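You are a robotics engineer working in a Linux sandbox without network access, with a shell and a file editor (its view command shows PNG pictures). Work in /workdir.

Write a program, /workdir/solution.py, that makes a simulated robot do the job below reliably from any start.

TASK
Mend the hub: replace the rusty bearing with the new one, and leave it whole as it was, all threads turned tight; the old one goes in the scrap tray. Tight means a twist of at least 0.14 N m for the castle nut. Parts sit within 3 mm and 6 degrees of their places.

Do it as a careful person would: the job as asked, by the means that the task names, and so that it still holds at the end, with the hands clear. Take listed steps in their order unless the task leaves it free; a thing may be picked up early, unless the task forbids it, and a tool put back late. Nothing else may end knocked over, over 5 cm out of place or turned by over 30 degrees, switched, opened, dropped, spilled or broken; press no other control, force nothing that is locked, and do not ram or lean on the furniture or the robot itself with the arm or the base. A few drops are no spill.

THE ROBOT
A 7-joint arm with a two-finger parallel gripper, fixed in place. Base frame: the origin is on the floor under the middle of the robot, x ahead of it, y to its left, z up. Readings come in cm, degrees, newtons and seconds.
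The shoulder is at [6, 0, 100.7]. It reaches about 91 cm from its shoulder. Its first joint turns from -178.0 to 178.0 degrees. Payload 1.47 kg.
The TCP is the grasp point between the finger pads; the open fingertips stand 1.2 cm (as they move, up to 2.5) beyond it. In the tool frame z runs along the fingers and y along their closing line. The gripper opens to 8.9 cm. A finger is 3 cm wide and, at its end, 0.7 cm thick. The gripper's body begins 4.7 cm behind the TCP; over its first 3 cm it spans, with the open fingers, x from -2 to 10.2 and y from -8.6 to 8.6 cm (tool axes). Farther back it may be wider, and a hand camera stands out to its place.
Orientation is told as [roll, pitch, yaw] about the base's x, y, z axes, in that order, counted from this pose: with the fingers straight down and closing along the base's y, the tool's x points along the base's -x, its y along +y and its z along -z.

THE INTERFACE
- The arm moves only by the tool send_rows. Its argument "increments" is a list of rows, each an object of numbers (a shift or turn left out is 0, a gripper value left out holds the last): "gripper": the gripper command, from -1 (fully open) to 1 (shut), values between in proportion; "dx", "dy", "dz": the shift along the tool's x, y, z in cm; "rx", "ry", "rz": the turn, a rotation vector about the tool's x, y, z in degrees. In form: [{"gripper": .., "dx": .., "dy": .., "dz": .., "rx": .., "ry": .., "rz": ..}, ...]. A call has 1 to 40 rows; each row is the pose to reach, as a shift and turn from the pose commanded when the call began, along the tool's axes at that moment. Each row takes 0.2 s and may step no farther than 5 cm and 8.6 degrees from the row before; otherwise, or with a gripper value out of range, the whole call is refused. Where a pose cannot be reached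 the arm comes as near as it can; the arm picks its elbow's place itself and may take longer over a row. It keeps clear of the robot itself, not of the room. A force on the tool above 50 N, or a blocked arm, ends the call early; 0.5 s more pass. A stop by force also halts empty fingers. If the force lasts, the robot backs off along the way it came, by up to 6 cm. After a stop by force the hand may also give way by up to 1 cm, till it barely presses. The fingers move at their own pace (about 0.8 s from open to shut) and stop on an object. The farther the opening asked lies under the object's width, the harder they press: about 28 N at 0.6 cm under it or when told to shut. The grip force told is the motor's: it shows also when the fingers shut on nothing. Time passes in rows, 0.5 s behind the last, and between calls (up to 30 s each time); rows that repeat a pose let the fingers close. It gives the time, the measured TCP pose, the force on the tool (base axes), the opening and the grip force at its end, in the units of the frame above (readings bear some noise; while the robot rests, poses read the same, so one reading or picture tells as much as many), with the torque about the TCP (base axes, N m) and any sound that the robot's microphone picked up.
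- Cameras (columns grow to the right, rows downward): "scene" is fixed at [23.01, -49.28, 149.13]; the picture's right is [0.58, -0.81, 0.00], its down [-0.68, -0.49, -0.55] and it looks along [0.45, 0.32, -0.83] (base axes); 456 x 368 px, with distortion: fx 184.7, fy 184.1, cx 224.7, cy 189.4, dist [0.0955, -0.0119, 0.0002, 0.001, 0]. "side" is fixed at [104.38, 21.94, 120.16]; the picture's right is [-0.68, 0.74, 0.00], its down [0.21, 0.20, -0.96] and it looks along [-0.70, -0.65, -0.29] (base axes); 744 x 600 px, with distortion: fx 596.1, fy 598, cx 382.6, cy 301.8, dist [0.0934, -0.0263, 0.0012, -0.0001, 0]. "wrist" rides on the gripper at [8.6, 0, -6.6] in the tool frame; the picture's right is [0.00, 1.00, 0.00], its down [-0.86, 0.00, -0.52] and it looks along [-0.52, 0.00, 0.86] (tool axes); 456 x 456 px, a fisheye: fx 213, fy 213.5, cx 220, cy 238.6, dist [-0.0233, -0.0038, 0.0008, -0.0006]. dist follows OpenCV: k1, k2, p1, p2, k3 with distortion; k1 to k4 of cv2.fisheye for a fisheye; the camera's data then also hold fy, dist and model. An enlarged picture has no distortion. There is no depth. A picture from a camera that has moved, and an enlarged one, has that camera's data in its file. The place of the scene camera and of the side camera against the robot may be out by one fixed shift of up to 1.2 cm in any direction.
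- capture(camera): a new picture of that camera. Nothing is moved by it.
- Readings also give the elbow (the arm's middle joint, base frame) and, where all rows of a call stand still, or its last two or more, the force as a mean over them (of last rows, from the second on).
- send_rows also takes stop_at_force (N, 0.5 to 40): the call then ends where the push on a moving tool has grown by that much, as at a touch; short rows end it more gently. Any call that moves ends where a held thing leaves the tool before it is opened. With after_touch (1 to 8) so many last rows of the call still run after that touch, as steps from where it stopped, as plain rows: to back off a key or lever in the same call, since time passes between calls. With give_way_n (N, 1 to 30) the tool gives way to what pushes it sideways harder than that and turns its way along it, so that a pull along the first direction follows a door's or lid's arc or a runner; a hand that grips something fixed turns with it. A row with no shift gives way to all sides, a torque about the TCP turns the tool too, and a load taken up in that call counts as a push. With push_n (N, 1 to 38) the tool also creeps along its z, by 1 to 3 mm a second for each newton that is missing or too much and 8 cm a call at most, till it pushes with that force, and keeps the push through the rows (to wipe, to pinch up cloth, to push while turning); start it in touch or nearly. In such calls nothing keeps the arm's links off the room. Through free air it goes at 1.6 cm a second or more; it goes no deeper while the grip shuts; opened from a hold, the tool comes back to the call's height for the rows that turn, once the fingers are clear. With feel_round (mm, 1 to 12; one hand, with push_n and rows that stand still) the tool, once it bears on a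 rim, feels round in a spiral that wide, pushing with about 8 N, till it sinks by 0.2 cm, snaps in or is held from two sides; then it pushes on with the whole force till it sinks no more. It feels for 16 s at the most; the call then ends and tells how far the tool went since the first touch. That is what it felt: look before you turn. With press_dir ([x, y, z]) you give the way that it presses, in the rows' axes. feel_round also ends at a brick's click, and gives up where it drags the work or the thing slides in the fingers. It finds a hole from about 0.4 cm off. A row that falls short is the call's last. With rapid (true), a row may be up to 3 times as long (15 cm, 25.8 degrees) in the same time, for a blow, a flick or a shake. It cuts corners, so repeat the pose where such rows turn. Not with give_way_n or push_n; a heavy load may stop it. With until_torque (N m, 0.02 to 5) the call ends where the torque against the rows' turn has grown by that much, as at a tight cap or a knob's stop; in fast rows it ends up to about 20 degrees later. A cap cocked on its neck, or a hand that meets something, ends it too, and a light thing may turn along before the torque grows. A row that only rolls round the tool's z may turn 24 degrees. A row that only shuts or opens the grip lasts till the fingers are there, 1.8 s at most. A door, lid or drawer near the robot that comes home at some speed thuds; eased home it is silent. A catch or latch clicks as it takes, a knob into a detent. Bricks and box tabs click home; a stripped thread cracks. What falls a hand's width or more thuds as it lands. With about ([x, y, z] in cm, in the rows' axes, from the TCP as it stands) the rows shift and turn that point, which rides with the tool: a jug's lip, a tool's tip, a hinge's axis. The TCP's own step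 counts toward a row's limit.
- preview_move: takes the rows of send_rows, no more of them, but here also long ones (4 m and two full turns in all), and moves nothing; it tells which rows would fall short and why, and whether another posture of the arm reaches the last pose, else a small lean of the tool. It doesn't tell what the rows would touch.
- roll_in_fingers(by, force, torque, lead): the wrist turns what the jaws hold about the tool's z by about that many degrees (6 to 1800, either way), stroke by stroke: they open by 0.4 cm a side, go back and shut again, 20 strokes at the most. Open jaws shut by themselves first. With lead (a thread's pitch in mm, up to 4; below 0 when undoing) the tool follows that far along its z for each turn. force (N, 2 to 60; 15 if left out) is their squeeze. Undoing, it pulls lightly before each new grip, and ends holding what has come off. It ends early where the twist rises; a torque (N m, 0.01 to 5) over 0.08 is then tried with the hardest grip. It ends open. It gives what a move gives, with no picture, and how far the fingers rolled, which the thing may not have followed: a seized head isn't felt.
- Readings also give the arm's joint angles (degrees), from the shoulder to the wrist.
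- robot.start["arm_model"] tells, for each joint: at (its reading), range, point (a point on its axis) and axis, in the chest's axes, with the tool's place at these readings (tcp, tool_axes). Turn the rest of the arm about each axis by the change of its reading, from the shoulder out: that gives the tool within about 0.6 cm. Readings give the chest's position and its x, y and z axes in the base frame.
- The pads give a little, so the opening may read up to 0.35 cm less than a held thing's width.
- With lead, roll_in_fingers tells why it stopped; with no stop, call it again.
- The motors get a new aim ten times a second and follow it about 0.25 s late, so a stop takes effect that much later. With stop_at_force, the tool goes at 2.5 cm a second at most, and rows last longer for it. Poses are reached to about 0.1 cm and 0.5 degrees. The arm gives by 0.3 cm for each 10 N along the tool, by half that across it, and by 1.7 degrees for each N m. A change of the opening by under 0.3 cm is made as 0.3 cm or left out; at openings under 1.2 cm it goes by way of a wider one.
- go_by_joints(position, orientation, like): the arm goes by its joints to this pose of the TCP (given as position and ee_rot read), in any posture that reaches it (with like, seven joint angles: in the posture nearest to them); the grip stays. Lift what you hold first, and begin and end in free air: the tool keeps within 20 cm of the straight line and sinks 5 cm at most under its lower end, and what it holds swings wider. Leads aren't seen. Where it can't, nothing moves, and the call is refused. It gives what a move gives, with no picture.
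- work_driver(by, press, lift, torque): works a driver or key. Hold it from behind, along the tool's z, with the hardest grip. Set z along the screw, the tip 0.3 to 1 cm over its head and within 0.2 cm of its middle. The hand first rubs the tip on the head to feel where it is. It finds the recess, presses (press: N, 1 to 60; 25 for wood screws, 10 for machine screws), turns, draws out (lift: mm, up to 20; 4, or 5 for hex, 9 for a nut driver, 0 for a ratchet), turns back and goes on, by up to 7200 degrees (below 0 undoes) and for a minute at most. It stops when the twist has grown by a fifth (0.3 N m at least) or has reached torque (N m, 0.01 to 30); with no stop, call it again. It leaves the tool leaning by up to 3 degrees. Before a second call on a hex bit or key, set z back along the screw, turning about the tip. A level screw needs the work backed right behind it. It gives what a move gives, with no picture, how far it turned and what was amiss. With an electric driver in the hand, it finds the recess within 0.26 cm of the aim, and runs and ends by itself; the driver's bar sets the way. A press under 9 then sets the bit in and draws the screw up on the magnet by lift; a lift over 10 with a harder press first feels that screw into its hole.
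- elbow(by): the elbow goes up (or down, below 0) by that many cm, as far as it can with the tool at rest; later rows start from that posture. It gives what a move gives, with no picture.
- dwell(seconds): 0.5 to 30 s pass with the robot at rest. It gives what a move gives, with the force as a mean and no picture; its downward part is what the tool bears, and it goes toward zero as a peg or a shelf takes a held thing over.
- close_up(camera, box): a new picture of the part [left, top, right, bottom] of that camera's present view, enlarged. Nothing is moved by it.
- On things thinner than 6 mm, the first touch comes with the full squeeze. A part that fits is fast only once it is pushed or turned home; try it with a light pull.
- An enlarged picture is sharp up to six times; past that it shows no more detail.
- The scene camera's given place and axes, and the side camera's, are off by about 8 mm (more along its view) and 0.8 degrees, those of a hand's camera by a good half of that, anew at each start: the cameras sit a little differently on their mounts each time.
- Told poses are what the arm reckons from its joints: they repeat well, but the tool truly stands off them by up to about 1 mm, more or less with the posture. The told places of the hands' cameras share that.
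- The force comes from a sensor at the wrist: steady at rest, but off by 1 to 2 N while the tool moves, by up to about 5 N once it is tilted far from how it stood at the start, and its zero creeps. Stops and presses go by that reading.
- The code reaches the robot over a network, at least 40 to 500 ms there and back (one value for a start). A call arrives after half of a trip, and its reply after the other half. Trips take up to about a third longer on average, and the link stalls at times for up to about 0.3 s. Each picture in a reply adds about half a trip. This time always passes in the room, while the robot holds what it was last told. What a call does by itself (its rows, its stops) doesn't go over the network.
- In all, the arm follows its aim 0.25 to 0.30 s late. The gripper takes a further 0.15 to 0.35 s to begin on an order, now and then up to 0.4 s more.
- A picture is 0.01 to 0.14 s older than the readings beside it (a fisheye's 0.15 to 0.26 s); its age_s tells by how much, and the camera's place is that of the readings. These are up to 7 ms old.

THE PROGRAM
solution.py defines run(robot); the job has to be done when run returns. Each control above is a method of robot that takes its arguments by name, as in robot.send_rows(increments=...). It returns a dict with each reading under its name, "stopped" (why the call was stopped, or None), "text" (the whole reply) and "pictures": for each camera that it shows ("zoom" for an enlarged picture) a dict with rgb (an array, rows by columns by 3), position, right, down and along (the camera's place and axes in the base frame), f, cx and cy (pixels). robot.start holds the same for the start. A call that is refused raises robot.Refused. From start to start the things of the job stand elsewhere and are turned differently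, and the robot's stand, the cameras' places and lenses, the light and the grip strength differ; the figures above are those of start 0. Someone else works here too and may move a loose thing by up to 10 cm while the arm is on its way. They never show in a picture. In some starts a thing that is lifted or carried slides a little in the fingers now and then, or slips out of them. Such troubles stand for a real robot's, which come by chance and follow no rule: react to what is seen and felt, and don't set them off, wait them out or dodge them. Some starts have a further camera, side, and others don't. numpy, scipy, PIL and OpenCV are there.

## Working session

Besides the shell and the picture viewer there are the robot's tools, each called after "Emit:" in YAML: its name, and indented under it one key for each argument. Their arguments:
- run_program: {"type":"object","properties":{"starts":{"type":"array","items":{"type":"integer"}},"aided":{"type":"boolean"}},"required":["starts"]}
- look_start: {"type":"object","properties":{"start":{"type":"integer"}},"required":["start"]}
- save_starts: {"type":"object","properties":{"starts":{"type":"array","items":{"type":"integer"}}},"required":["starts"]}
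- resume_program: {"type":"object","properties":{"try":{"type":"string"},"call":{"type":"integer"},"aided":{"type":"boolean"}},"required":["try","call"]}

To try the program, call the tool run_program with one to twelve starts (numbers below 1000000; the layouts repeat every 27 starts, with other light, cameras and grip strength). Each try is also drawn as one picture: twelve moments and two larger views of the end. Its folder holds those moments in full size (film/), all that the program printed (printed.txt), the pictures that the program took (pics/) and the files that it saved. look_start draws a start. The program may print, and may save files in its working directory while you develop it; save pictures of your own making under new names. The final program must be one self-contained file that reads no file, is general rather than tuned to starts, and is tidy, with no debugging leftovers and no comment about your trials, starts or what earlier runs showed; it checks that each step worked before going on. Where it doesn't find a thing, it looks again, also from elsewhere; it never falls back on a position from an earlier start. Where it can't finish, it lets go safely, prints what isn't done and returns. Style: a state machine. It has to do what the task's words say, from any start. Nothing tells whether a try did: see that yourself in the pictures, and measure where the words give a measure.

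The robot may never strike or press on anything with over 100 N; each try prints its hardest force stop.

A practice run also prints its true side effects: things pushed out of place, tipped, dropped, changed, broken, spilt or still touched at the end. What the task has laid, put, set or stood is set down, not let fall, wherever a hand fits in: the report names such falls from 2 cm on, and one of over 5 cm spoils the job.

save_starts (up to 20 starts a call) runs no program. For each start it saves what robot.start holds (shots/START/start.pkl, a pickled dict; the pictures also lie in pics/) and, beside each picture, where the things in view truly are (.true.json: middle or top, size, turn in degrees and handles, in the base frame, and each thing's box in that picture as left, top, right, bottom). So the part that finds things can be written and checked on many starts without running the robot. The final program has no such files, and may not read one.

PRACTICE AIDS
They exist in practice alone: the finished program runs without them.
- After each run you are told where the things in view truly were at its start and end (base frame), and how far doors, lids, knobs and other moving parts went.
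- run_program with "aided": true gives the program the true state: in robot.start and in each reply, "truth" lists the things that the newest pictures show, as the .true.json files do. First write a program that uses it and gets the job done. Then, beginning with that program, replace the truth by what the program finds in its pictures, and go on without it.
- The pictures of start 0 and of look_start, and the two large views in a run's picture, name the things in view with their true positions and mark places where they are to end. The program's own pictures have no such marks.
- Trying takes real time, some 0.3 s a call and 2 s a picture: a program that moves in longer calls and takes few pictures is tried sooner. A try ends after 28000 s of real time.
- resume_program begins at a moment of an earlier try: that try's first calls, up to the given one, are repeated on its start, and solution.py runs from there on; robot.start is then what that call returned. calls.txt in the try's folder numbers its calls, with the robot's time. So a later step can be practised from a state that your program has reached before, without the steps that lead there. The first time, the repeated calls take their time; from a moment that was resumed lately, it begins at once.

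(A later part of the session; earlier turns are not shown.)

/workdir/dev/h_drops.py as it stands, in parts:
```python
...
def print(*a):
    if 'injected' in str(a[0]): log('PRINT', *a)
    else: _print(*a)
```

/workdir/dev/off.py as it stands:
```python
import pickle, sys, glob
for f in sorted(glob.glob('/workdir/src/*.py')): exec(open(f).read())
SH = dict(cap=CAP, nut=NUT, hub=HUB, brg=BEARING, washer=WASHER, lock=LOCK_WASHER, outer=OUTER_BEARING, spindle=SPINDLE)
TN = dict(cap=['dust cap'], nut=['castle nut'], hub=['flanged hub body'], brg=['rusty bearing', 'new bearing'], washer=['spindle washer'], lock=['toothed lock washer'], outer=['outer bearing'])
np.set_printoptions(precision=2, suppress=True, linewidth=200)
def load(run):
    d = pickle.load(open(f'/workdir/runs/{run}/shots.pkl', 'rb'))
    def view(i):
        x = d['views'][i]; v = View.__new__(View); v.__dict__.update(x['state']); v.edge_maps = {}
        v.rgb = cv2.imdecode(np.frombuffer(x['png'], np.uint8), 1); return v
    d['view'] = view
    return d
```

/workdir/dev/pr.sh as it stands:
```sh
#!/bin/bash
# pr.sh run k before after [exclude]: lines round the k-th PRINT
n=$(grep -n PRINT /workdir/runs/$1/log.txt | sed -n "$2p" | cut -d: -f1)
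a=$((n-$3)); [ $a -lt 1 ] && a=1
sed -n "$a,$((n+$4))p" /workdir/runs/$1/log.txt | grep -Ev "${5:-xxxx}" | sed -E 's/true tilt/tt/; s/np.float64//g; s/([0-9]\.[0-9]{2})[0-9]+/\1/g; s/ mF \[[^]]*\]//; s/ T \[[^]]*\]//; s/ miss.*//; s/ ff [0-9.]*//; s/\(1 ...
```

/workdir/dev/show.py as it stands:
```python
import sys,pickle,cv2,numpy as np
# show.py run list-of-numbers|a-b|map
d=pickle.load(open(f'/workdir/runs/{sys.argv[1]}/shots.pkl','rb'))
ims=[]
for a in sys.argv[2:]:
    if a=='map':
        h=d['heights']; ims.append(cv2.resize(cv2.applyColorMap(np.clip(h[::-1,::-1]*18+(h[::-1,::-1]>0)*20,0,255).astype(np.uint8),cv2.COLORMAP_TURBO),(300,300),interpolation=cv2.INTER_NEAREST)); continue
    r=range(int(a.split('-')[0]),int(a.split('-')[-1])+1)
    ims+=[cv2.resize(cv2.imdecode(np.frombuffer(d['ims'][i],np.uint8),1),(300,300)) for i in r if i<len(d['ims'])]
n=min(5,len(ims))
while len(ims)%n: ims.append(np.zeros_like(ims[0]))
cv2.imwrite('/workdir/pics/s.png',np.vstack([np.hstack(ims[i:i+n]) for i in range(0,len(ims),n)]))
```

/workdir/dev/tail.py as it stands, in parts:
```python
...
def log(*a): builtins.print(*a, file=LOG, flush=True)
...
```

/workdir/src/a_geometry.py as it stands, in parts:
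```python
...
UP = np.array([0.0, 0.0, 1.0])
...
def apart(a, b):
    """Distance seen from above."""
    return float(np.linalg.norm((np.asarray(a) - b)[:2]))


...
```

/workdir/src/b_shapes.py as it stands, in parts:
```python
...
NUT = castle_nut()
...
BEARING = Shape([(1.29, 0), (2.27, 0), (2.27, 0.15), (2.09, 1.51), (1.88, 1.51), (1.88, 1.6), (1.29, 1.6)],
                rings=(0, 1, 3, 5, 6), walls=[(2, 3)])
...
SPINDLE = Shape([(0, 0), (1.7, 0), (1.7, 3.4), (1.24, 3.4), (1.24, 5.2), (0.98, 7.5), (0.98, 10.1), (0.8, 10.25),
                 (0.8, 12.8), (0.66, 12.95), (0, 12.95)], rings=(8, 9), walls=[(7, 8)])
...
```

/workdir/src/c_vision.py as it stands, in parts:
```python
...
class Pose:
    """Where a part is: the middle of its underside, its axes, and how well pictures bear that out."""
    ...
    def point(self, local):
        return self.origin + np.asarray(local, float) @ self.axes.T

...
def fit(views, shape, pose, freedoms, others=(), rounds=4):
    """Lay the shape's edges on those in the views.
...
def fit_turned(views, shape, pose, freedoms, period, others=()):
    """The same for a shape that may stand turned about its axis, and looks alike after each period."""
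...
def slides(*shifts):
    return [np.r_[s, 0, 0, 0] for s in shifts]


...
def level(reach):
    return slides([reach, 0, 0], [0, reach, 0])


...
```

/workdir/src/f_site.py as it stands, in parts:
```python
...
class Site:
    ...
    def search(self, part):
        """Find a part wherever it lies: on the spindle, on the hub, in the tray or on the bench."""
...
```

View /workdir/pics/s.png

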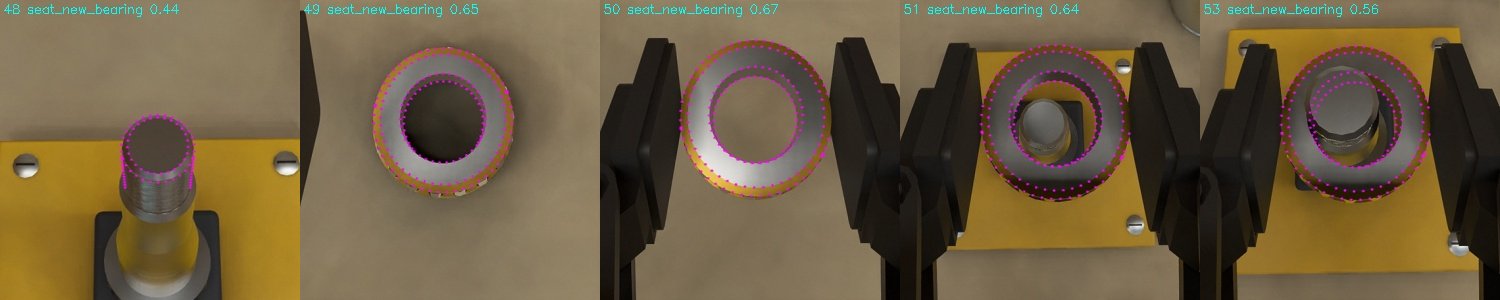

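```bash
cd /workdir; cat > dev/mounts.py <<'E'
import re,glob,sys,numpy as np,pickle
np.set_printoptions(precision=2,suppress=True)
for f in sorted(sum((glob.glob(f'/workdir/runs/{g}*/log.txt') for g in sys.argv[1:]),[])):
    L=open(f).read().split('\n'); j=None; true=None; want=False; out=[]
    for l in L:
        m=re.search(r' j \[(.*?)\]',l)
        if m: j=np.array([float(x) for x in m[1].split(',')])
        m=re.match(r' +fit (\w+) (\w+) s ([-\d.]+) \[(.*?)\] .*err \[(.*?)\]',l)
        if m:
            p,e=(np.array([float(x) for x in m[k].split()]) for k in (4,5))
            if m[2]=='hub' and (true is None or m[1]=='fit_capped_hub'): true=(p-e)[:2]
        if l.startswith('   foot'): foot=np.array([float(x) for x in re.search(r'\[(.*?)\]',l)[1].split()]); jf=j
        if l.startswith(' > mount'): want=True
        if want and m and m[1]=='check_grasp' and float(m[3])>0.2:
            d=e[:2]-(foot[:2]-true); want=False
            out.append('%s %.2f j3 %.0f/%.0f j5 %.0f/%.0f'%(m[2],np.linalg.norm(d),jf[2],j[2],jf[4],j[4]))
    print(f.split('/')[3],' | '.join(out))
E
python dev/mounts.py 031 033 034
```

```text
031_start0 
031_start12 
031_start34 
031_start41 brg 0.01 j3 -22/-26 j5 -93/-87 | hub 0.09 j3 -36/-30 j5 21/24 | nut 0.12 j3 18/4 j5 -10/-3 | nut 0.02 j3 18/16 j5 -10/-13 | cap 0.04 j3 24/21 j5 -13/-17
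031_start53 brg 0.09 j3 20/32 j5 -99/80 | hub 0.09 j3 30/27 j5 -16/-19 | nut 0.06 j3 30/24 j5 -15/-18 | cap 0.15 j3 30/27 j5 -15/-18 | cap 0.08 j3 30/25 j5 -15/-18
031_start6 brg 0.04 j3 21/17 j5 -94/-96 | hub 0.08 j3 42/35 j5 -19/-24 | nut 0.02 j3 41/34 j5 -19/-24 | cap 0.19 j3 40/23 j5 -18/-4 | cap 0.04 j3 40/14 j5 -19/-9
033_start12 brg 0.14 j3 -3/88 j5 -108/-124 | hub 0.09 j3 19/17 j5 -5/-8 | nut 0.19 j3 19/14 j5 -5/-8 | cap 0.06 j3 6/5 j5 -2/-3
033_start13 brg 0.09 j3 -44/-35 j5 11/156 | hub 0.07 j3 -23/-20 j5 9/13 | nut 0.04 j3 -23/-21 j5 9/15 | cap 0.06 j3 -11/-10 j5 4/6
033_start16 brg 0.08 j3 -15/-2 j5 33/52 | hub 0.05 j3 -32/-25 j5 19/21 | washer 0.14 j3 -125/-132 j5 -35/-42 | lock 0.06 j3 -84/-90 j5 -74/-81 | nut 0.03 j3 -103/-113 j5 -56/-58 | cap 0.07 j3 -103/-112 j5 -56/-60
033_start17 brg 0.09 j3 -72/-56 j5 -36/-32 | hub 0.04 j3 25/21 j5 -12/-15 | nut 0.09 j3 22/18 j5 -11/-14 | cap 0.09 j3 -9/-9 j5 4/7
033_start19 brg 0.04 j3 1/88 j5 -108/-124 | hub 0.04 j3 1/2 j5 -0/-1 | nut 0.06 j3 6/2 j5 -2/-1 | cap 0.03 j3 8/7 j5 -2/-4
033_start2 brg 0.04 j3 76/62 j5 40/48 | hub 0.09 j3 -4/-2 j5 1/1 | nut 0.16 j3 -2/-3 j5 0/1 | cap 0.02 j3 2/2 j5 -0/-1
033_start20 brg 0.45 j3 14/94 j5 -108/-135 | brg 0.06 j3 91/113 j5 -40/-15 | hub 0.13 j3 12/11 j5 -4/-6 | nut 0.06 j3 12/11 j5 -3/-6 | cap 0.08 j3 6/4 j5 -2/-1
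034_start14 brg 0.06 j3 -67/-54 j5 -65/-47 | hub 0.24 j3 27/22 j5 -15/-17
034_start21 
034_start23 brg 0.11 j3 29/24 j5 53/58 | hub 0.04 j3 -20/-20 j5 8/13 | nut 0.13 j3 -21/-19 j5 8/12 | cap 0.10 j3 -11/-10 j5 4/7
034_start24 brg 0.15 j3 -39/-30 j5 19/10 | hub 0.21 j3 -37/-32 j5 16/21 | nut 0.09 j3 -36/-32 j5 15/23 | cap 0.05 j3 -10/-9 j5 4/6
034_start25 brg 0.06 j3 -18/-18 j5 -104/-102 | hub 0.04 j3 25/20 j5 -12/-14 | nut 0.11 j3 23/-8 j5 -11/6 | cap 0.04 j3 -9/-10 j5 4/7
034_start26 brg 0.11 j3 -17/-19 j5 -96/-94 | hub 0.05 j3 32/28 j5 -16/-21 | nut 0.16 j3 29/24 j5 -15/-17 | cap 0.08 j3 5/4 j5 -2/-3
034_start34 brg 0.06 j3 -69/-52 j5 -23/-14 | hub 0.11 j3 25/21 j5 -13/-16 | nut 0.15 j3 23/18 j5 -12/-13 | cap 0.08 j3 -8/-8 j5 3/6
```

```bash
cd /workdir; dev/pr.sh 034_start21 1 150 1 '^  send|fit examine|preview' | grep -v "fit best.*s 0.[0-3]" | cut -c1-150 | tail -42
```

```text
 fit check_grasp brg s 0.44 [63.16 15.11 88.45] moved [ 0. 0. -0.08] tilt 0 yaw -0 err [ 0.16 0.01 -0.05] tt 0 yaw -92.0 #42
 fit check_grasp brg s 0.46 [63.15 15.11 88.48] moved [-0.01 0. 0.03] tilt 0 yaw -0 err [ 0.15 0.02 -0.02] tt 0 yaw -92.0 #42
 fit check_grasp brg s 0.46 [63.15 15.11 88.48] moved [-0.01 0.01 -0.05] tilt 0 yaw -0 err [ 0.15 0.02 -0.02] tt 0 yaw -92.0 #42
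 > choose_place [3] (52, 0.0) t 465.5
 < choose_place (array([ 60.94, -10.11, 74.46]), 89.85)
 > descend [ 60.94 -10.11 74.46] 89.85 [1] t 465.5
 fit check_grasp brg s 0.47 [ 60.86 -10.07 78.01] moved [ 0.05 -0. -0.08] tilt 1 yaw 90 err [ 0.07 0.13 -0.09] tt 1 yaw -2.0 #43
 fit check_grasp brg s 0.48 [ 60.87 -10.08 78.05] moved [ 0. -0.01 0.04] tilt 1 yaw 90 err [ 0.07 0.11 -0.05] tt 1 yaw -2.0 #43
 fit check_grasp brg s 0.48 [ 60.87 -10.08 78.05] moved [ 0.05 -0.01 -0.03] tilt 1 yaw 90 err [ 0.07 0.11 -0.05] tt 1 yaw -2.0 #43
 fit check_grasp brg s 0.44 [ 60.96 -10.08 74.38] moved [-0.02 0. 0.02] tilt 1 yaw 90 err [ 0.05 0.01 -0.02] tt 0 yaw -1.0 #44
 fit check_grasp brg s 0.46 [ 60.96 -10.07 74.36] moved [ 0. 0.01 -0.02] tilt 0 yaw 90 err [ 0.06 0.02 -0.04] tt 0 yaw -1.0 #44
 fit check_grasp brg s 0.46 [ 60.96 -10.07 74.36] moved [-0.01 0.01 0. ] tilt 0 yaw 90 err [ 0.06 0.02 -0.04] tt 0 yaw -1.0 #44
 < descend -0.12
 > release t 489.9
 fit fit_turned brg s 0.46 [ 60.95 -10.07 74.46] moved [-0.01 -0.02 0. ] tilt 0 yaw 90 err [0.05 0.13 0.06] tt 0 yaw -1.0 #45
 > go_home t 495.2
 go_b 0 t: 504.9 p [38.09,15.03,108.03] r [0.0,20.0,179.8] F [-0.8,0.9,-2.0] w 5.88 
 > see_tray [1] t 509.8
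 < see_tray True
 tray [60.87 -9.95 74.06] 180.0 {'name': 'scrap', 'top': [60.7, -10.2, 74.4], 'size': [12.4, 10.4], 'yaw': -4.0}
STATE seat_new_bearing t 509.8
 > see_axis 52.0 t 509.8
 fit see_axis spindle s 0.49 [63.11 15. 74.06] moved [-0.01 -0.02 0. ] tilt 0 yaw 0 #47
 foot [63.11 15. 74.06] heading -0.14 mount [-0.15 -0.13 -0.7 -0.04 -0.07 -0.29]
 > pick new bearing 52.0 t 514.6
 > straddle new bearing 52.0 t 514.6
 > choose_way new bearing 52.0 t 514.6
 < choose_way Way(heading=(239.85), tilt=52.0, spare=1.6)
 fit fit_turned brg s 0.77 [48.98 3.34 73.89] moved [-0.03 -0.08 0. ] tilt 0 yaw 4 err [-0.02 -0.06 -0.11] tt 0 yaw -53.0 #48
 > choose_way new bearing 52.0 t 526.4
 < choose_way Way(heading=(194.85), tilt=52.0, spare=1.6)
 fit fit_turned brg s 0.70 [48.94 3.38 73.89] moved [-0.04 0.04 0. ] tilt 0 yaw 4 err [-0.05 -0.02 -0.11] tt 0 yaw -53.0 #49
 > choose_way new bearing 52.0 t 537.4
 < choose_way Way(heading=(239.85), tilt=52.0, spare=1.6)
 fit fit_turned brg s 0.78 [49. 3.34 73.89] moved [ 0.06 -0.04 0. ] tilt 0 yaw 4 err [ 0. -0.06 -0.11] tt 0 yaw -53.0 #50
 > choose_way new bearing 52.0 t 548.3
 < choose_way Way(heading=(194.85), tilt=52.0, spare=1.6)
 fit fit_turned brg s 0.70 [48.95 3.38 73.89] moved [-0.05 0.04 0. ] tilt 0 yaw 4 err [-0.05 -0.02 -0.11] tt 0 yaw -53.0 #51
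 > choose_way new bearing 52.0 t 559.3
 < choose_way Way(heading=(239.85), tilt=52.0, spare=1.6)
PRINT Trouble with seating the new bearing: the new bearing does not stay where it is seen
STATE recover the new bearing does not stay where it is seen t 559.3
```

```bash
cd /workdir; dev/pr.sh 034_start14 1 62 1 '^  send|fit examine|preview|fit check' | cut -c1-150; echo; dev/pr.sh 034_start24 1 260 1 '^  send|fit examine|preview|fit check|fit best outer' | cut -c1-150 | head -50
```

```text
 fit fit_turned washer s 0.43 [ 69.32 -26.86 89.54] moved [ 0.23 -0.05 0. ] tilt 1 yaw -45 err [-0.08 0.05 -0.21] tt 1 yaw -135.0 #65
 fit best lock s 0.61 [ 69.29 -26.85 89.84] moved [ 0.2 -0.05 0. ] tilt 1 yaw -42 err [-0.11 -0.05 -0.16] tt 1 yaw -135.0 #65
 fit fit_turned washer s 0.42 [ 69.07 -26.78 87.34] moved [0.17 0.01 0. ] tilt 1 yaw -45 err [-0.13 0.02 -0.21] tt 1 yaw -135.0 #67
 fit best lock s 0.56 [ 69.03 -26.76 87.64] moved [0.13 0.04 0. ] tilt 1 yaw -42 err [-0.17 0.04 -0.26] tt 1 yaw -135.0 #67
 < descend -0.12
 > release t 780.8
 > look_from_above hub Pose[ 69.14 -26.75 77.38] t 785.6
 fit best hub s 0.54 [ 69.22 -26.77 77.21] moved [ 0.08 -0.02 -0.16] tilt 0 yaw -45 err [-0.08 -0.07 -0.14] tt 0 yaw -135.0 #70
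STATE complete_stack t 790.5
 > look_from_above spindle washer Pose[ 69.14 -26.75 84.88] t 790.5
 fit fit_turned washer s 0.56 [ 69.07 -26.81 84.46] moved [-0.06 -0.06 -0.42] tilt 0 yaw 0 err [-0.23 0.09 -0.39] tt 0 yaw -135.0 #71
 > look_from_above toothed washer Pose[ 69.14 -26.75 85.18] t 794.5
 fit best lock s 0.49 [ 69.06 -26.83 84.78] moved [-0.08 -0.08 -0.39] tilt 0 yaw -11 err [-0.24 0.07 -0.42] tt 0 yaw -135.0 #72
 > pick toothed washer 0.0 t 798.2
 > straddle toothed washer 0.0 t 798.2
 > see_axis 0.0 t 798.2
 fit see_axis spindle s 0.57 [ 69.2 -26.85 73.98] moved [ 0.06 -0.11 0. ] tilt 0 yaw 0 #73
 foot [ 69.2 -26.85 73.98] heading -44.98 mount [-1.12 -0.06 0.68 -0.16 0.1 0.32]
 > choose_way toothed washer 0.0 t 802.2
 < choose_way Way(heading=(319.14), tilt=0, spare=1.6)
 fit best lock s 0.56 [ 69.17 -26.89 84.96] moved [-0.03 -0.03 0.17] tilt 0 yaw -11 err [-0.13 0.01 -0.24] tt 0 yaw -135.0 #74
 > choose_way toothed washer 0.0 t 806.5
 < choose_way Way(heading=(318.86), tilt=0, spare=1.6)
PRINT Trouble with putting the outer bearing and the washers back: the fingers did not close on the toothed washer
STATE recover the fingers did not close on the toothed washer t 819.7

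 < descend 1.41
 > lift t 577.2
 > descend [ 58.52 -37.47 77.39] -45.22 [5] (49.0, 58.0) t 581.4
 < descend 0.23
 > release t 631.1
 > go_home t 635.4
 go_b 0 t: 645.1 p [40.96,-19.76,107.93] r [0.1,20.0,134.7] F [-0.9,0.3,-0.3] w 5.85 
 > look_from_above new bearing Pose[ 58.52 -37.47 77.39] t 645.1
 fit fit_turned brg s 0.58 [ 58.58 -37.56 77.35] moved [ 0.06 -0.09 -0.04] tilt 0 yaw 8 err [-0.12 -0.06 -0.05] tt 0 yaw -42.0 #63
STATE put_hub_on t 650.9
 > see_axis 0.0 t 650.9
 fit see_axis spindle s 0.38 [ 58.36 -37.26 73.99] moved [-0.16 0.21 0. ] tilt 0 yaw 0 #64
 foot [ 58.36 -37.26 73.99] heading -45.22 mount [-1.16 -0.02 0.77 0.27 0.43 0.15]
 > pick hub 0.0 t 656.8
 > straddle hub 0.0 t 656.8
 > choose_way hub 0.0 t 656.8
 < choose_way Way(heading=(-45.36), tilt=0.0, spare=1.6)
 fit best hub s 0.41 [ 49.19 -16.58 73.99] moved [-0.01 -0.04 0. ] tilt 0 yaw -45 err [-0.11 0.02 0.04] tt 0 yaw -135.0 #65
 > choose_way hub 0.0 t 664.2
 < choose_way Way(heading=(-45.29), tilt=0.0, spare=1.6)
 > lift t 679.9
 > mount [ 58.36 -37.26 73.99] 3.4 t 682.9
 > descend [ 58.36 -37.26 77.39] -45.37 [5] (-12.0, 58.0) t 682.9
 fit fit_turned washer s 0.37 [ 58.54 -37.36 89.64] moved [ 0.19 -0.12 0. ] tilt 1 yaw -46 err [-0.16 0.04 -0.11] tt 1 yaw -136.0 #70
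 fit best lock s 0.52 [ 58.57 -37.4 89.94] moved [ 0.23 -0.16 0. ] tilt 1 yaw -42 err [-0.13 -0. -0.06] tt 1 yaw -136.0 #70
 fit fit_turned washer s 0.42 [ 58.34 -37.28 87.46] moved [ 0.19 -0.1 0. ] tilt 0 yaw -46 err [-0.16 0.12 -0.09] tt 1 yaw -136.0 #72
 fit best lock s 0.61 [ 58.35 -37.32 87.76] moved [ 0.2 -0.14 0. ] tilt 0 yaw -42 err [-0.15 0.08 -0.14] tt 1 yaw -136.0 #72
 < descend -0.10
 > release t 739.9
 > look_from_above hub Pose[ 58.36 -37.26 77.39] t 744.9
 fit best hub s 0.46 [ 58.45 -37.46 77.2 ] moved [ 0.09 -0.2 -0.19] tilt 0 yaw -46 err [-0.15 -0.06 -0.15] tt 0 yaw -135.0 #75
STATE complete_stack t 752.0
 > look_from_above spindle washer Pose[ 58.36 -37.26 84.89] t 752.0
 fit fit_turned washer s 0.23 [ 58.45 -37.4 84.76] moved [ 0.09 -0.13 -0.14] tilt 0 yaw 0 err [-0.35 0.1 -0.09] tt 0 yaw -135.0 #76
 fit fit_turned washer s 0.24 [ 58.54 -37.39 85.17] moved [ 0.18 -0.13 0.28] tilt 0 yaw 0 err [-0.26 0.11 0.32] tt 0 yaw -135.0 #77
 > look_from_above toothed washer Pose[ 58.36 -37.26 85.19] t 764.4
 fit best lock s 0.16 [ 58.4 -37.33 85.03] moved [ 0.04 -0.06 -0.17] tilt 0 yaw 4 err [-0.4 0.17 -0.17] tt 0 yaw -135.0 #78
 fit best lock s 0.12 [ 58.44 -37.32 85.23] moved [ 0.08 -0.06 0.03] tilt 0 yaw 2 err [-0.36 0.18 0.03] tt 0 yaw -135.0 #79
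 > search outer bearing t 782.8
 > look_from_above outer bearing Pose[ 58.36 -37.26 83.49] t 782.8
 fit fit_turned outer s 0.15 [ 58.43 -37.37 83.58] moved [ 0.07 -0.1 0.08] tilt 0 yaw 0 err [-0.27 0.03 0.43] tt 0 yaw -135.0 #80
 fit fit_turned outer s 0.17 [ 58.47 -37.34 84.11] moved [ 0.11 -0.08 0.61] tilt 0 yaw 0 err [-0.23 0.06 0.96] tt 0 yaw -135.0 #81
 > survey t 801.2
 > see_tray [4] t 820.5
 < see_tray True
 tray [ 35.26 -52.88 73.99] 23.62 {'name': 'scrap', 'top': [35.2, -53.3, 74.4], 'size': [12.4, 10.4], 'yaw': -156.0}
 > likely_places outer bearing steel t 820.5
 < likely_places [[94.1, -47.5, 74.4], [59.6, -5.5, 74.4]]
 > examine outer bearing [ 94.08 -47.52 74.39] t 820.5
 < examine False
```

```bash
cd /workdir; grep -h "see_axis spindle\|foot" runs/034_start24/log.txt runs/034_start14/log.txt | cut -c1-150; grep "fit_capped\|calibrate" runs/034_start24/log.txt | cut -c1-160;  python dev/show.py 034_start24 64 70 72 76 78
```

```text
   foot [ 58.58 -37.52  73.99] heading -45.22104082258916 mount [-1.16 -0.02  0.77  0.27  0.43  0.15]
    fit see_axis spindle s 0.480 [ 58.44 -37.4   73.99] moved [-0.14  0.12  0.  ] tilt 0 yaw 0  #27
   foot [ 58.44 -37.4   73.99] heading -45.22104082258916 mount [-1.16 -0.02  0.77  0.27  0.43  0.15]
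    fit see_axis spindle s 0.580 [ 58.43 -37.38  73.99] moved [-0.01  0.02  0.  ] tilt 0 yaw 0  #33
   foot [ 58.43 -37.38  73.99] heading -45.22104082258916 mount [-1.16 -0.02  0.77  0.27  0.43  0.15]
    fit see_axis spindle s 0.445 [ 58.52 -37.49  73.99] moved [ 0.09 -0.11  0.  ] tilt 0 yaw 0  #40
   foot [ 58.52 -37.49  73.99] heading -45.22104082258916 mount [-1.16 -0.02  0.77  0.27  0.43  0.15]
    fit see_axis spindle s 0.413 [ 58.52 -37.47  73.99] moved [0.   0.02 0.  ] tilt 0 yaw 0  #47
   foot [ 58.52 -37.47  73.99] heading -45.22104082258916 mount [-1.16 -0.02  0.77  0.27  0.43  0.15]
    fit see_axis spindle s 0.388 [ 58.36 -37.26  73.99] moved [-0.16  0.21  0.  ] tilt 0 yaw 0  #64
   foot [ 58.36 -37.26  73.99] heading -45.22104082258916 mount [-1.16 -0.02  0.77  0.27  0.43  0.15]
    fit see_axis spindle s 0.623 [ 58.45 -37.4   73.99] moved [ 0.09 -0.14  0.  ] tilt 0 yaw 0  #126
   foot [ 58.45 -37.4   73.99] heading -45.22104082258916 mount [-1.16 -0.02  0.77  0.27  0.43  0.15]
    fit see_axis spindle s 0.545 [ 58.46 -37.38  73.99] moved [0.01 0.02 0.  ] tilt 0 yaw 0  #129
   foot [ 58.46 -37.38  73.99] heading -45.22104082258916 mount [-1.16 -0.02  0.77  0.27  0.43  0.15]
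    fit see_axis spindle s 0.471 [ 58.43 -37.4   73.99] moved [-0.03 -0.01  0.  ] tilt 0 yaw 0  #135
   foot [ 58.43 -37.4   73.99] heading -45.22104082258916 mount [-1.16 -0.02  0.77  0.27  0.43  0.15]
    fit see_axis spindle s 0.471 [ 58.46 -37.41  73.99] moved [ 0.03 -0.01  0.  ] tilt 0 yaw 0  #138
   foot [ 58.46 -37.41  73.99] heading -45.22104082258916 mount [-1.16 -0.02  0.77  0.27  0.43  0.15]
   foot [ 69.31 -26.89  73.98] heading -44.98235608952617 mount [-1.12 -0.06  0.68 -0.16  0.1   0.32]
    fit see_axis spindle s 0.489 [ 69.21 -26.89  73.98] moved [-0.09  0.01  0.  ] tilt 0 yaw 0  #27
   foot [ 69.21 -26.89  73.98] heading -44.98235608952617 mount [-1.12 -0.06  0.68 -0.16  0.1   0.32]
    fit see_axis spindle s 0.586 [ 69.19 -26.87  73.98] moved [-0.02  0.02  0.  ] tilt 0 yaw 0  #33
   foot [ 69.19 -26.87  73.98] heading -44.98235608952617 mount [-1.12 -0.06  0.68 -0.16  0.1   0.32]
    fit see_axis spindle s 0.445 [ 69.27 -26.91  73.98] moved [ 0.09 -0.04  0.  ] tilt 0 yaw 0  #40
   foot [ 69.27 -26.91  73.98] heading -44.98235608952617 mount [-1.12 -0.06  0.68 -0.16  0.1   0.32]
    fit see_axis spindle s 0.451 [ 69.28 -26.91  73.98] moved [0. 0. 0.] tilt 0 yaw 0  #48
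   foot [ 69.28 -26.91  73.98] heading -44.98235608952617 mount [-1.12 -0.06  0.68 -0.16  0.1   0.32]
    fit see_axis spindle s 0.268 [ 69.14 -26.75  73.98] moved [-0.14  0.16  0.  ] tilt 0 yaw 0  #59
   foot [ 69.14 -26.75  73.98] heading -44.98235608952617 mount [-1.12 -0.06  0.68 -0.16  0.1   0.32]
    fit see_axis spindle s 0.577 [ 69.2  -26.85  73.98] moved [ 0.06 -0.11  0.  ] tilt 0 yaw 0  #73
   foot [ 69.2  -26.85  73.98] heading -44.98235608952617 mount [-1.12 -0.06  0.68 -0.16  0.1   0.32]
    fit see_axis spindle s 0.561 [ 69.18 -26.87  73.98] moved [-0.02 -0.01  0.  ] tilt 0 yaw 0  #75
   foot [ 69.18 -26.87  73.98] heading -44.98235608952617 mount [-1.12 -0.06  0.68 -0.16  0.1   0.32]
    fit see_axis spindle s 0.586 [ 69.22 -26.87  73.98] moved [ 0.04 -0.01  0.  ] tilt 0 yaw 0  #77
   foot [ 69.22 -26.87  73.98] heading -44.98235608952617 mount [-1.12 -0.06  0.68 -0.16  0.1   0.32]
    fit see_axis spindle s 0.580 [ 69.21 -26.88  73.98] moved [-0.01 -0.    0.  ] tilt 0 yaw 0  #79
   foot [ 69.21 -26.88  73.98] heading -44.98235608952617 mount [-1.12 -0.06  0.68 -0.16  0.1   0.32]
    fit see_axis spindle s 0.583 [ 69.21 -26.87  73.98] moved [-0.    0.01  0.  ] tilt 0 yaw 0  #81
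   foot [ 69.21 -26.87  73.98] heading -44.98235608952617 mount [-1.12 -0.06  0.68 -0.16  0.1   0.32]
    fit fit_capped_hub hub s 0.440 [ 58.64 -37.79  78.56] moved [-0.37  0.21  1.16] tilt 0 yaw 0 err [-0.06 -0.29  1.21] true tilt 0 yaw -135.0 #2
    fit fit_capped_hub hub s 0.430 [ 58.65 -37.79  78.52] moved [ 0.01  0.   -0.04] tilt 0 yaw 0 err [-0.05 -0.29  1.17] true tilt 0 yaw -135.0 #2
 > calibrate t 6.3
    fit fit_capped_hub hub s 0.514 [ 58.75 -38.02  78.41] moved [ 0.11 -0.23 -0.12] tilt 0 yaw -45 err [ 0.05 -0.52  1.06] true tilt 0 yaw -135.0 #3
    fit fit_capped_hub hub s 0.512 [ 58.76 -38.02  78.39] moved [ 0.01 -0.   -0.01] tilt 0 yaw -45 err [ 0.06 -0.52  1.04] true tilt 0 yaw -135.0 #3
    fit fit_capped_hub hub s 0.483 [ 58.41 -37.68  78.49] moved [-0.24  0.11 -0.03] tilt 0 yaw -45 err [-0.29 -0.18  1.14] true tilt 0 yaw -135.0 #5
    fit fit_capped_hub hub s 0.476 [ 58.41 -37.69  78.48] moved [ 0.   -0.   -0.01] tilt 0 yaw -45 err [-0.29 -0.19  1.13] true tilt 0 yaw -135.0 #5
    fit fit_capped_hub hub s 0.575 [ 59.21 -37.47  78.48] moved [ 0.56  0.32 -0.05] tilt 0 yaw -45 err [0.51 0.03 1.13] true tilt 0 yaw -135.0 #7
    fit fit_capped_hub hub s 0.598 [ 59.21 -37.48  78.47] moved [ 0.   -0.01 -0.  ] tilt 0 yaw -45 err [0.51 0.02 1.12] true tilt 0 yaw -135.0 #7
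    fit fit_capped_hub hub s 0.571 [ 58.78 -37.96  78.49] moved [ 0.13 -0.17 -0.04] tilt 0 yaw -45 err [ 0.08 -0.46  1.14] true tilt 0 yaw -135.0 #9
    fit fit_capped_hub hub s 0.574 [ 58.78 -37.96  78.48] moved [ 0.  0. -0.] tilt 0 yaw -45 err [ 0.08 -0.46  1.13] true tilt 0 yaw -135.0 #9
    fit fit_capped_hub hub s 0.562 [ 59.17 -38.31  78.29] moved [ 0.52 -0.52 -0.23] tilt 0 yaw -45 err [ 0.47 -0.81  0.94] true tilt 0 yaw -135.0 #11
    fit fit_capped_hub hub s 0.626 [ 59.17 -38.31  78.29] moved [ 0.  0. -0.] tilt 0 yaw -45 err [ 0.47 -0.81  0.94] true tilt 0 yaw -135.0 #11
    fit fit_capped_hub hub s 0.555 [ 58.18 -37.97  78.59] moved [-0.46 -0.18  0.07] tilt 0 yaw -46 err [-0.52 -0.47  1.24] true tilt 0 yaw -135.0 #13
    fit fit_capped_hub hub s 0.565 [ 58.19 -37.97  78.58] moved [ 0.01  0.   -0.01] tilt 0 yaw -45 err [-0.51 -0.47  1.23] true tilt 0 yaw -135.0 #13
    fit fit_capped_hub hub s 0.536 [ 58.58 -37.52  77.39] moved [0. 0. 0.] tilt 0 yaw -45 err [-0.12 -0.02  0.04] true tilt 0 yaw -135.0 #3
    fit fit_capped_hub hub s 0.536 [ 58.58 -37.52  77.39] moved [0. 0. 0.] tilt 0 yaw -45 err [-0.12 -0.02  0.04] true tilt 0 yaw -135.0 #3
```

View /workdir/pics/s.png

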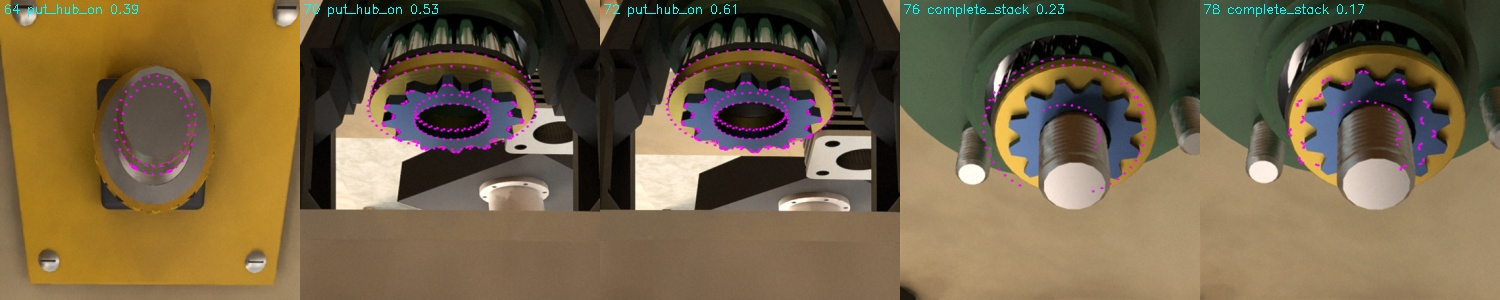

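```bash
cd /workdir; cat > dev/t11.py <<'E'
import sys,glob,os,re; sys.path.insert(0,'/workdir/dev')
from off import *
SEAT=dict(washer=10.9,lock=11.2,nut=11.45,brg=3.4,hub=3.4,cap=9.3); PER=dict(lock=30,nut=60,hub=90)
res=collections.defaultdict(list)
for r in sorted(glob.glob('/workdir/runs/03[0134]_*')):
    r=os.path.basename(r); d=load(r); V=d['views']; foot=d['foot']; seen=collections.Counter()
    L=open(f'/workdir/runs/{r}/log.txt').read().split('\n')
    for k,l in enumerate(L):
        if l.startswith('   foot'): foot=np.array([float(x) for x in re.search(r'\[(.*?)\]',l)[1].split()])
        if not l.startswith(' > look_from_above'): continue
        m=next(filter(None,(re.match(r' +fit (\w+) (\w+) s ([-\d.]+) \[(.*?)\].*#(\d+)',x) for x in L[k:k+12])),None)
        if not m or m[2] not in SEAT: continue
        n,i=m[2],int(m[5]); sh=SH[n]; T=V[i]['truth']; ts=[T[x] for x in TN[n] if x in T and apart(T[x]['centre'],foot)<0.8 and abs(T[x]['centre'][2]-sh.height/2-74-SEAT[n])<0.25]
        if not ts or seen[n]>=2: continue
        seen[n]+=1
        old=float(m[4].split()[2])-foot[2]-SEAT[n]
        if n in('washer','lock','nut'):
            v=d['view'](i); tip=fit([v],SPINDLE,Pose(foot),level(0.35),[(NUT,Pose(foot+11.45*UP))] if n=='nut' and 0 else [])
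            p=fit_turned([v],sh,Pose(tip.origin+SEAT[n]*UP),slides(0.1*v.hand[1][:,1],0.8*UP),PER.get(n,0),[(SPINDLE,tip)])
            res[n].append((float(m[3]),old,tip.score,apart(tip.origin,foot),p.score,p.origin[2]-foot[2]-SEAT[n]))
        else: res[n].append((float(m[3]),old))
for n,x in res.items(): print(n,len(x)); print(np.percentile(x,[0,10,50,90,100],axis=0))
E
python dev/t11.py; grep -h -A400 " > mount" runs/03[134]_*/log.txt | awk '/ > mount/{r=$(NF-2)} /< descend/{if(r!="")print r, $3; r=""}' | sort -n | awk '{a[$1]=a[$1] sprintf(" %.2f",$2)} END{for(k in a)print k":"a[k]}'
```

```text
12.4: -0.04 -0.05 -0.06 -0.07 -0.11 -0.13 -0.19 -0.24 -0.27 -0.29 0.04 0.21 0.26 0.27 0.34
3.4: -0.01 -0.02 -0.06 -0.07 -0.08 -0.09 -0.11 -0.11 -0.13 -0.13 -0.14 -0.14 -0.14 -0.15 -0.17 -0.17 -0.18 -0.18 -0.25 -0.36 0.00 0.01 0.05 0.07 0.17 0.85 0.89 1.41 1.83 1.99 2.27 4.66
10.9: -0.12
9.3: -0.00 -0.04 -0.06 -0.19 0.01 0.02 0.02 0.03 0.04 0.06 0.06 0.07 0.08 0.09 0.11 0.23
11.2: 1.64Traceback (most recent call last):
  File "/workdir/dev/t11.py", line 6, in <module>
    r=os.path.basename(r); d=load(r); V=d['views']; foot=d['foot']; seen=collections.Counter()
                                                         ~^^^^^^^^
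KeyError: 'foot'
```

```bash
cd /workdir; dev/pr.sh 034_start25 1 22 32 '^  send.*xxx|fit examine|preview|fit best nut s 0.[01]' | cut -c1-150; dev/pr.sh 034_start24 3 12 1 | cut -c1-150
```

```text
 > see_axis t 699.1
 send 5 t: 701.1 p [59.58,-24.28,91.88] r [0.1,0.0,135.1] F [-0.1,0.2,0.1] w 6.89 
 fit see_axis spindle s 0.60 [ 65.68 -30.33 73.97] moved [-0.05 0.01 0. ] tilt 0 yaw 0 #71
 foot [ 65.68 -30.33 73.97] heading -44.66 mount [ 0.02 0.58 -0.97 0.12 -0.36 0.04]
 > pick castle nut 0.0 t 702.4
 > straddle castle nut 0.0 t 702.4
 > choose_way castle nut 0.0 t 702.4
 < choose_way Way(heading=(314.93), tilt=0.0, spare=1.6)
 send 9 t: 705.5 p [55.43,-4.52,91.93] r [0.1,0.0,135.2] F [-0.2,0.0,-0.1] w 3.96 
 send 18 7 t: 709.8 p [55.45,-4.51,83.67] r [0.1,-0.1,134.7] F [-0.1,0.2,0.1] w 3.96 
 fit best nut s 0.28 [55.47 -4.54 73.97] moved [-0.01 0.04 0. ] tilt 0 yaw -15 err [-0.13 -0.04 -0.04] tt 0 yaw 44.0 #72
 > choose_way castle nut 0.0 t 711.1
 < choose_way Way(heading=(314.88), tilt=0.0, spare=1.6)
 send 2 t: 712.9 p [55.45,-4.51,83.68] r [0.1,-0.1,134.7] F [-0.1,0.1,0.2] w 3.96 
 send 4 t: 714.4 p [55.46,-4.51,83.79] r [0.1,-0.1,134.7] F [-0.1,0.1,0.3] w 3.96 
 send 4 t: 715.9 p [55.46,-4.61,83.7] r [0.1,-0.1,135.2] F [-0.3,0.1,0.1] w 3.96 
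 send 4 t: 717.4 p [55.47,-4.5,83.73] r [-0.2,0.2,134.7] F [-0.1,0.2,0.3] w 3.96 
 send 13 4 t: 720.7 p [55.52,-4.5,77.73] r [-0.2,0.1,134.7] F [-0.3,0.3,0.3] w 3.96 
 send 8 3 t: 723.0 p [55.56,-4.46,76.78] r [-0.3,0.2,134.7] F [-0.1,0.0,0.1] w 3.96 
 send 4 t: 724.6 p [55.47,-4.56,76.7] r [0.1,-0.1,135.2] F [-0.2,0.3,0.3] w 3.96 
 send 4 t: 726.1 p [55.47,-4.56,76.78] r [0.1,-0.1,134.8] F [-0.1,0.1,0.2] w 3.96 
 send 3 t: 728.0 p [55.47,-4.56,76.78] r [0.1,-0.1,134.8] F [-0.3,0.1,0.0] w 1.56 
PRINT Trouble with putting the castle nut back: the fingers did not close on the castle nut
STATE recover the fingers did not close on the castle nut t 728.0
 > let_go t 728.0
 send 3 t: 729.7 p [55.47,-4.56,76.78] r [0.1,-0.1,134.8] F [-0.1,0.3,0.2] w 2.75 
 send 13 t: 733.0 p [55.41,-4.5,91.96] r [0.1,0.0,134.7] F [-0.2,0.3,0.0] w 2.75 
 > go_home t 733.0
 send 2 t: 734.1 p [55.4,-4.5,91.94] r [0.1,0.0,134.7] F [-0.3,0.3,-0.1] w 2.75 
 send 8 t: 736.5 p [47.78,-12.71,108.04] r [0.1,0.0,134.6] F [-0.2,0.2,0.1] w 2.75 
 go_b 0 t: 737.8 p [47.9,-12.8,107.99] r [0.1,19.9,135.3] F [-0.1,0.2,-0.1] w 2.75 
STATE start_nut t 737.8
 > see_axis t 737.8
 send 9 t: 740.3 p [59.61,-24.23,92.02] r [0.1,0.2,135.3] F [-0.2,0.2,0.1] w 2.75 
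 fit see_axis spindle s 0.60 [ 65.72 -30.37 73.97] moved [ 0.04 -0.03 0. ] tilt 0 yaw 0 #73
 foot [ 65.72 -30.37 73.97] heading -44.66 mount [ 0.02 0.58 -0.97 0.12 -0.36 0.04]
 > pick castle nut 0.0 t 741.6
 > straddle castle nut 0.0 t 741.6
 > choose_way castle nut 0.0 t 741.6
 < choose_way Way(heading=(254.88), tilt=0.0, spare=1.6)
 send 13 t: 745.5 p [55.48,-4.51,92.02] r [-0.1,0.1,75.1] F [-0.1,0.2,0.1] w 3.96 
 send 18 7 t: 749.8 p [55.52,-4.52,83.77] r [-0.1,0.1,75.1] F [-0.1,0.4,0.4] w 3.96 
 > search castle nut t 751.1
 > examine castle nut [55.31 -4.34 73.97] t 751.1
 send 7 t: 753.8 p [55.53,-4.47,91.97] r [-0.1,0.1,75.1] F [-0.1,0.1,0.1] w 3.96 
 send 13 t: 757.1 p [56.69,-5.68,91.98] r [0.1,0.1,135.3] F [-0.2,0.2,0.4] w 3.96 
 send 17 t: 763.0 p [56.99,-3.16,91.96] r [0.2,-0.1,-144.7] F [-0.1,-0.1,0.1] w 3.96 
 < examine True
 > see_axis 0.0 t 1115.2
 send 12 t: 1119.9 p [52.31,-31.06,92.09] r [0.2,0.3,135.1] F [-0.9,-0.7,-0.8] w 8.88 
 fit see_axis spindle s 0.62 [ 58.45 -37.4 73.99] moved [ 0.09 -0.14 0. ] tilt 0 yaw 0 #126
 foot [ 58.45 -37.4 73.99] heading -45.22 mount [-1.16 -0.02 0.77 0.27 0.43 0.15]
 > pick outer bearing 0.0 t 1121.2
 > straddle outer bearing 0.0 t 1121.2
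 > choose_way outer bearing 0.0 t 1121.2
 preview: would fall short: row 1, 2 (row 1: the arm is stretched; short by 16.7 cm and 44.0 degrees; no clear posture reaches the last pose from here
 < choose_way Way(heading=318.93, tilt=45, spare=1.6)
 send 14 t: 1125.4 p [55.64,-67.7,92.05] r [-0.3,45.1,138.8] F [-1.1,-0.1,0.3] w 3.4 
 send 18 7 t: 1127.7 p [55.66,-67.71,89.78] r [-0.5,45.5,138.8] F [-1.0,-0.1,0.4] w 3.4 stopped in row 8: TOUCH 
PRINT Trouble with putting the outer bearing and the washers back: something is in the way
STATE recover something is in the way t 1127.7
```

```bash
cd /workdir; sed -i "s/V=d\['views'\]; foot=d\['foot'\];/V=d['views']; foot=d.get('foot');/" dev/t11.py; python dev/t11.py
cat > dev/t12.py <<'E'
import sys,glob,os,re; sys.path.insert(0,'/workdir/dev')
from off import *
for r in sorted(glob.glob('/workdir/runs/03[0134]_*')):
    r=os.path.basename(r); d=load(r); V=d['views']
    L=open(f'/workdir/runs/{r}/log.txt').read().split('\n')
    true=next((np.array(v['truth']['flanged hub body']['centre']) for v in V if 'flanged hub body' in v['truth']),None)
    for k,l in enumerate(L):
        if l.startswith('   foot'): foot=np.array([float(x) for x in re.search(r'\[(.*?)\]',l)[1].split()])
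        if not (l.startswith(' > descend') and '(49.0' in l): continue
        end=next((x for x in L[k:] if x.startswith(' < descend') or 'PRINT' in x))
        n=L[k:].index(end); ids=sorted({int(m[1]) for m in (re.match(r' +fit check_grasp brg.*#(\d+)',x) for x in L[k:k+n]) if m})
        out=[]
        for i in ids[:2]:
            v=d['view'](i); _,o,ax,s=max(V[i]['fits'],key=lambda f:f[3]); b=Pose(o,ax)
            e=(b.point(0.8*UP)-V[i]['truth']['new bearing']['centre'])[:2]
            p=fit([v],SPINDLE,Pose(foot),level(0.4),[(BEARING,b)])
            out.append('s %.2f %s'%(p.score,p.origin[:2]-true[:2]-e))
            if i==ids[0]: out.insert(0,'was %s'%(foot[:2]-true[:2]-e))
        print(r,end[:16],' | '.join(out))
E
python dev/t12.py
```

```text
nut 45
[[ 0.25 -0.22  0.32  0.01  0.23 -0.07]
 [ 0.27 -0.12  0.36  0.02  0.25 -0.05]
 [ 0.3  -0.04  0.41  0.05  0.3  -0.04]
 [ 0.33  0.02  0.45  0.12  0.33 -0.03]
 [ 0.35  0.15  0.46  0.2   0.34 -0.01]]
brg 23
[[ 0.38 -0.39]
 [ 0.49 -0.26]
 [ 0.64 -0.04]
 [ 0.68  0.14]
 [ 0.69  0.2 ]]
hub 21
[[ 0.46 -0.25]
 [ 0.48 -0.17]
 [ 0.51 -0.1 ]
 [ 0.54 -0.01]
 [ 0.55  0.1 ]]
washer 22
[[ 0.23 -0.42  0.47  0.02  0.49 -0.17]
 [ 0.52 -0.2   0.51  0.03  0.53 -0.1 ]
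 [ 0.61 -0.07  0.56  0.07  0.59 -0.02]
 [ 0.64  0.06  0.62  0.25  0.63  0.04]
 [ 0.69  0.11  0.64  0.36  0.69  0.09]]
lock 22
[[ 0.16 -0.49  0.48  0.02  0.48 -0.16]
 [ 0.5  -0.21  0.52  0.03  0.56 -0.12]
 [ 0.62 -0.1   0.56  0.07  0.62 -0.03]
 [ 0.67  0.05  0.6   0.26  0.66  0.02]
 [ 0.68  0.13  0.62  0.35  0.67  0.04]]
cap 20
[[ 0.46 -0.17]
 [ 0.47 -0.1 ]
 [ 0.5  -0.04]
 [ 0.53  0.  ]
 [ 0.56  0.17]]
030_start11  < descend 0.065 was [ 0.05 -0.03] | s 0.43 [0.06 0.01] | s 0.59 [-0.01  0.04]
030_start15  < descend -0.07 was [-0.02 -0.02] | s 0.47 [-0.01  0.01] | s 0.54 [0.04 0.  ]
030_start22  < descend -0.04 was [0.02 0.01] | s 0.38 [ 0.05 -0.02] | s 0.54 [0.04 0.07]
030_start26  < descend -0.04 was [ 0.01 -0.06] | s 0.30 [-0.3  0. ] | s 0.51 [-0.   -0.04]
030_start8  < descend -0.15 was [ 0.05 -0.03] | s 0.33 [-0.15 -0.08] | s 0.51 [ 0.   -0.03]
031_start41  < descend 0.001 was [ 0.01 -0.  ] | s 0.36 [-0.16  0.06] | s 0.52 [0.02 0.01]
031_start53  < descend -0.14 was [-0.05 -0.08] | s 0.45 [-0.03 -0.07] | s 0.54 [-0.05  0.01]
031_start6 PRINT DROP new b was [-0.02 -0.03] | s 0.35 [ 0.1 -0.1]
033_start12  < descend 0.167 was [-0.03 -0.15] | s 0.34 [-0.02 -0.01] | s 0.44 [ 0.04 -0.04]
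033_start13  < descend 2.266 was [0.07 0.04] | s 0.44 [0.02 0.06] | s 0.55 [-0.03  0.  ]
033_start13  < descend -0.01 was [ 0.07 -0.03] | s 0.35 [0.03 0.  ] | s 0.51 [-0.04  0.02]
033_start16  < descend 1.990 was [ 0.03 -0.04] | s 0.43 [-0.   -0.02] | s 0.60 [-0.02 -0.05]
033_start16  < descend -0.05 was [ 0.02 -0.07] | s 0.37 [ 0.02 -0.07] | s 0.55 [ 0.04 -0.06]
033_start17  < descend -0.05 was [-0.06 -0.05] | s 0.40 [-0.05 -0.05] | s 0.52 [0. 0.]
033_start19  < descend 0.887 was [-0.04  0.02] | s 0.40 [-0.    0.02] | s 0.56 [0.02 0.  ]
033_start19  < descend -0.10 was [-0.06 -0.07] | s 0.37 [-0.04 -0.05] | s 0.54 [ 0.03 -0.03]
033_start2  < descend 1.832 was [-0.01  0.03] | s 0.41 [0.06 0.02] | s 0.53 [ 0.   -0.04]
033_start2  < descend -0.26 was [-0.05 -0.02] | s 0.39 [ 0.   -0.01] | s 0.52 [-0.05 -0.06]
033_start20  < descend 4.659 was [ 0.04 -0.45] | s 0.39 [ 0.02 -0.03] | s 0.51 [ 0.   -0.03]
033_start20  < descend 2.810 was [-0.03 -0.37] | s 0.38 [-0.03  0.05] | s 0.53 [-0.07 -0.01]
033_start20  < descend 0.049 was [0.06 0.04] | s 0.41 [0.04 0.02] | s 0.50 [-0.03  0.02]
034_start14  < descend -0.12 was [0.   0.06] | s 0.29 [-0.05  0.16] | s 0.50 [0.01 0.01]
034_start23  < descend -0.35 was [-0.11  0.05] | s 0.28 [-0.17  0.1 ] | s 0.35 [-0.29  0.21]
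034_start24  < descend 1.413 was [-0.07  0.09] | s 0.28 [-0.12  0.15] | s 0.31 [-0.13  0.31]
034_start24  < descend 0.238 was [-0.05  0.05] | s 0.32 [-0.2   0.27] | s 0.29 [-0.05  0.13]
034_start25  < descend -0.09 was [-0.05  0.05] | s 0.35 [-0.02 -0.01] | s 0.53 [-0.06 -0.01]
034_start26  < descend -0.01 was [ 0.08 -0.06] | s 0.34 [ 0.05 -0.04] | s 0.35 [-0.32 -0.03]
034_start34  < descend 0.851 was [-0.04 -0.  ] | s 0.46 [-0.02 -0.02] | s 0.57 [-0.04  0.05]
034_start34  < descend -0.03 was [-0.01  0.  ] | s 0.41 [ 0.02 -0.01] | s 0.53 [-0.03 -0.01]
```

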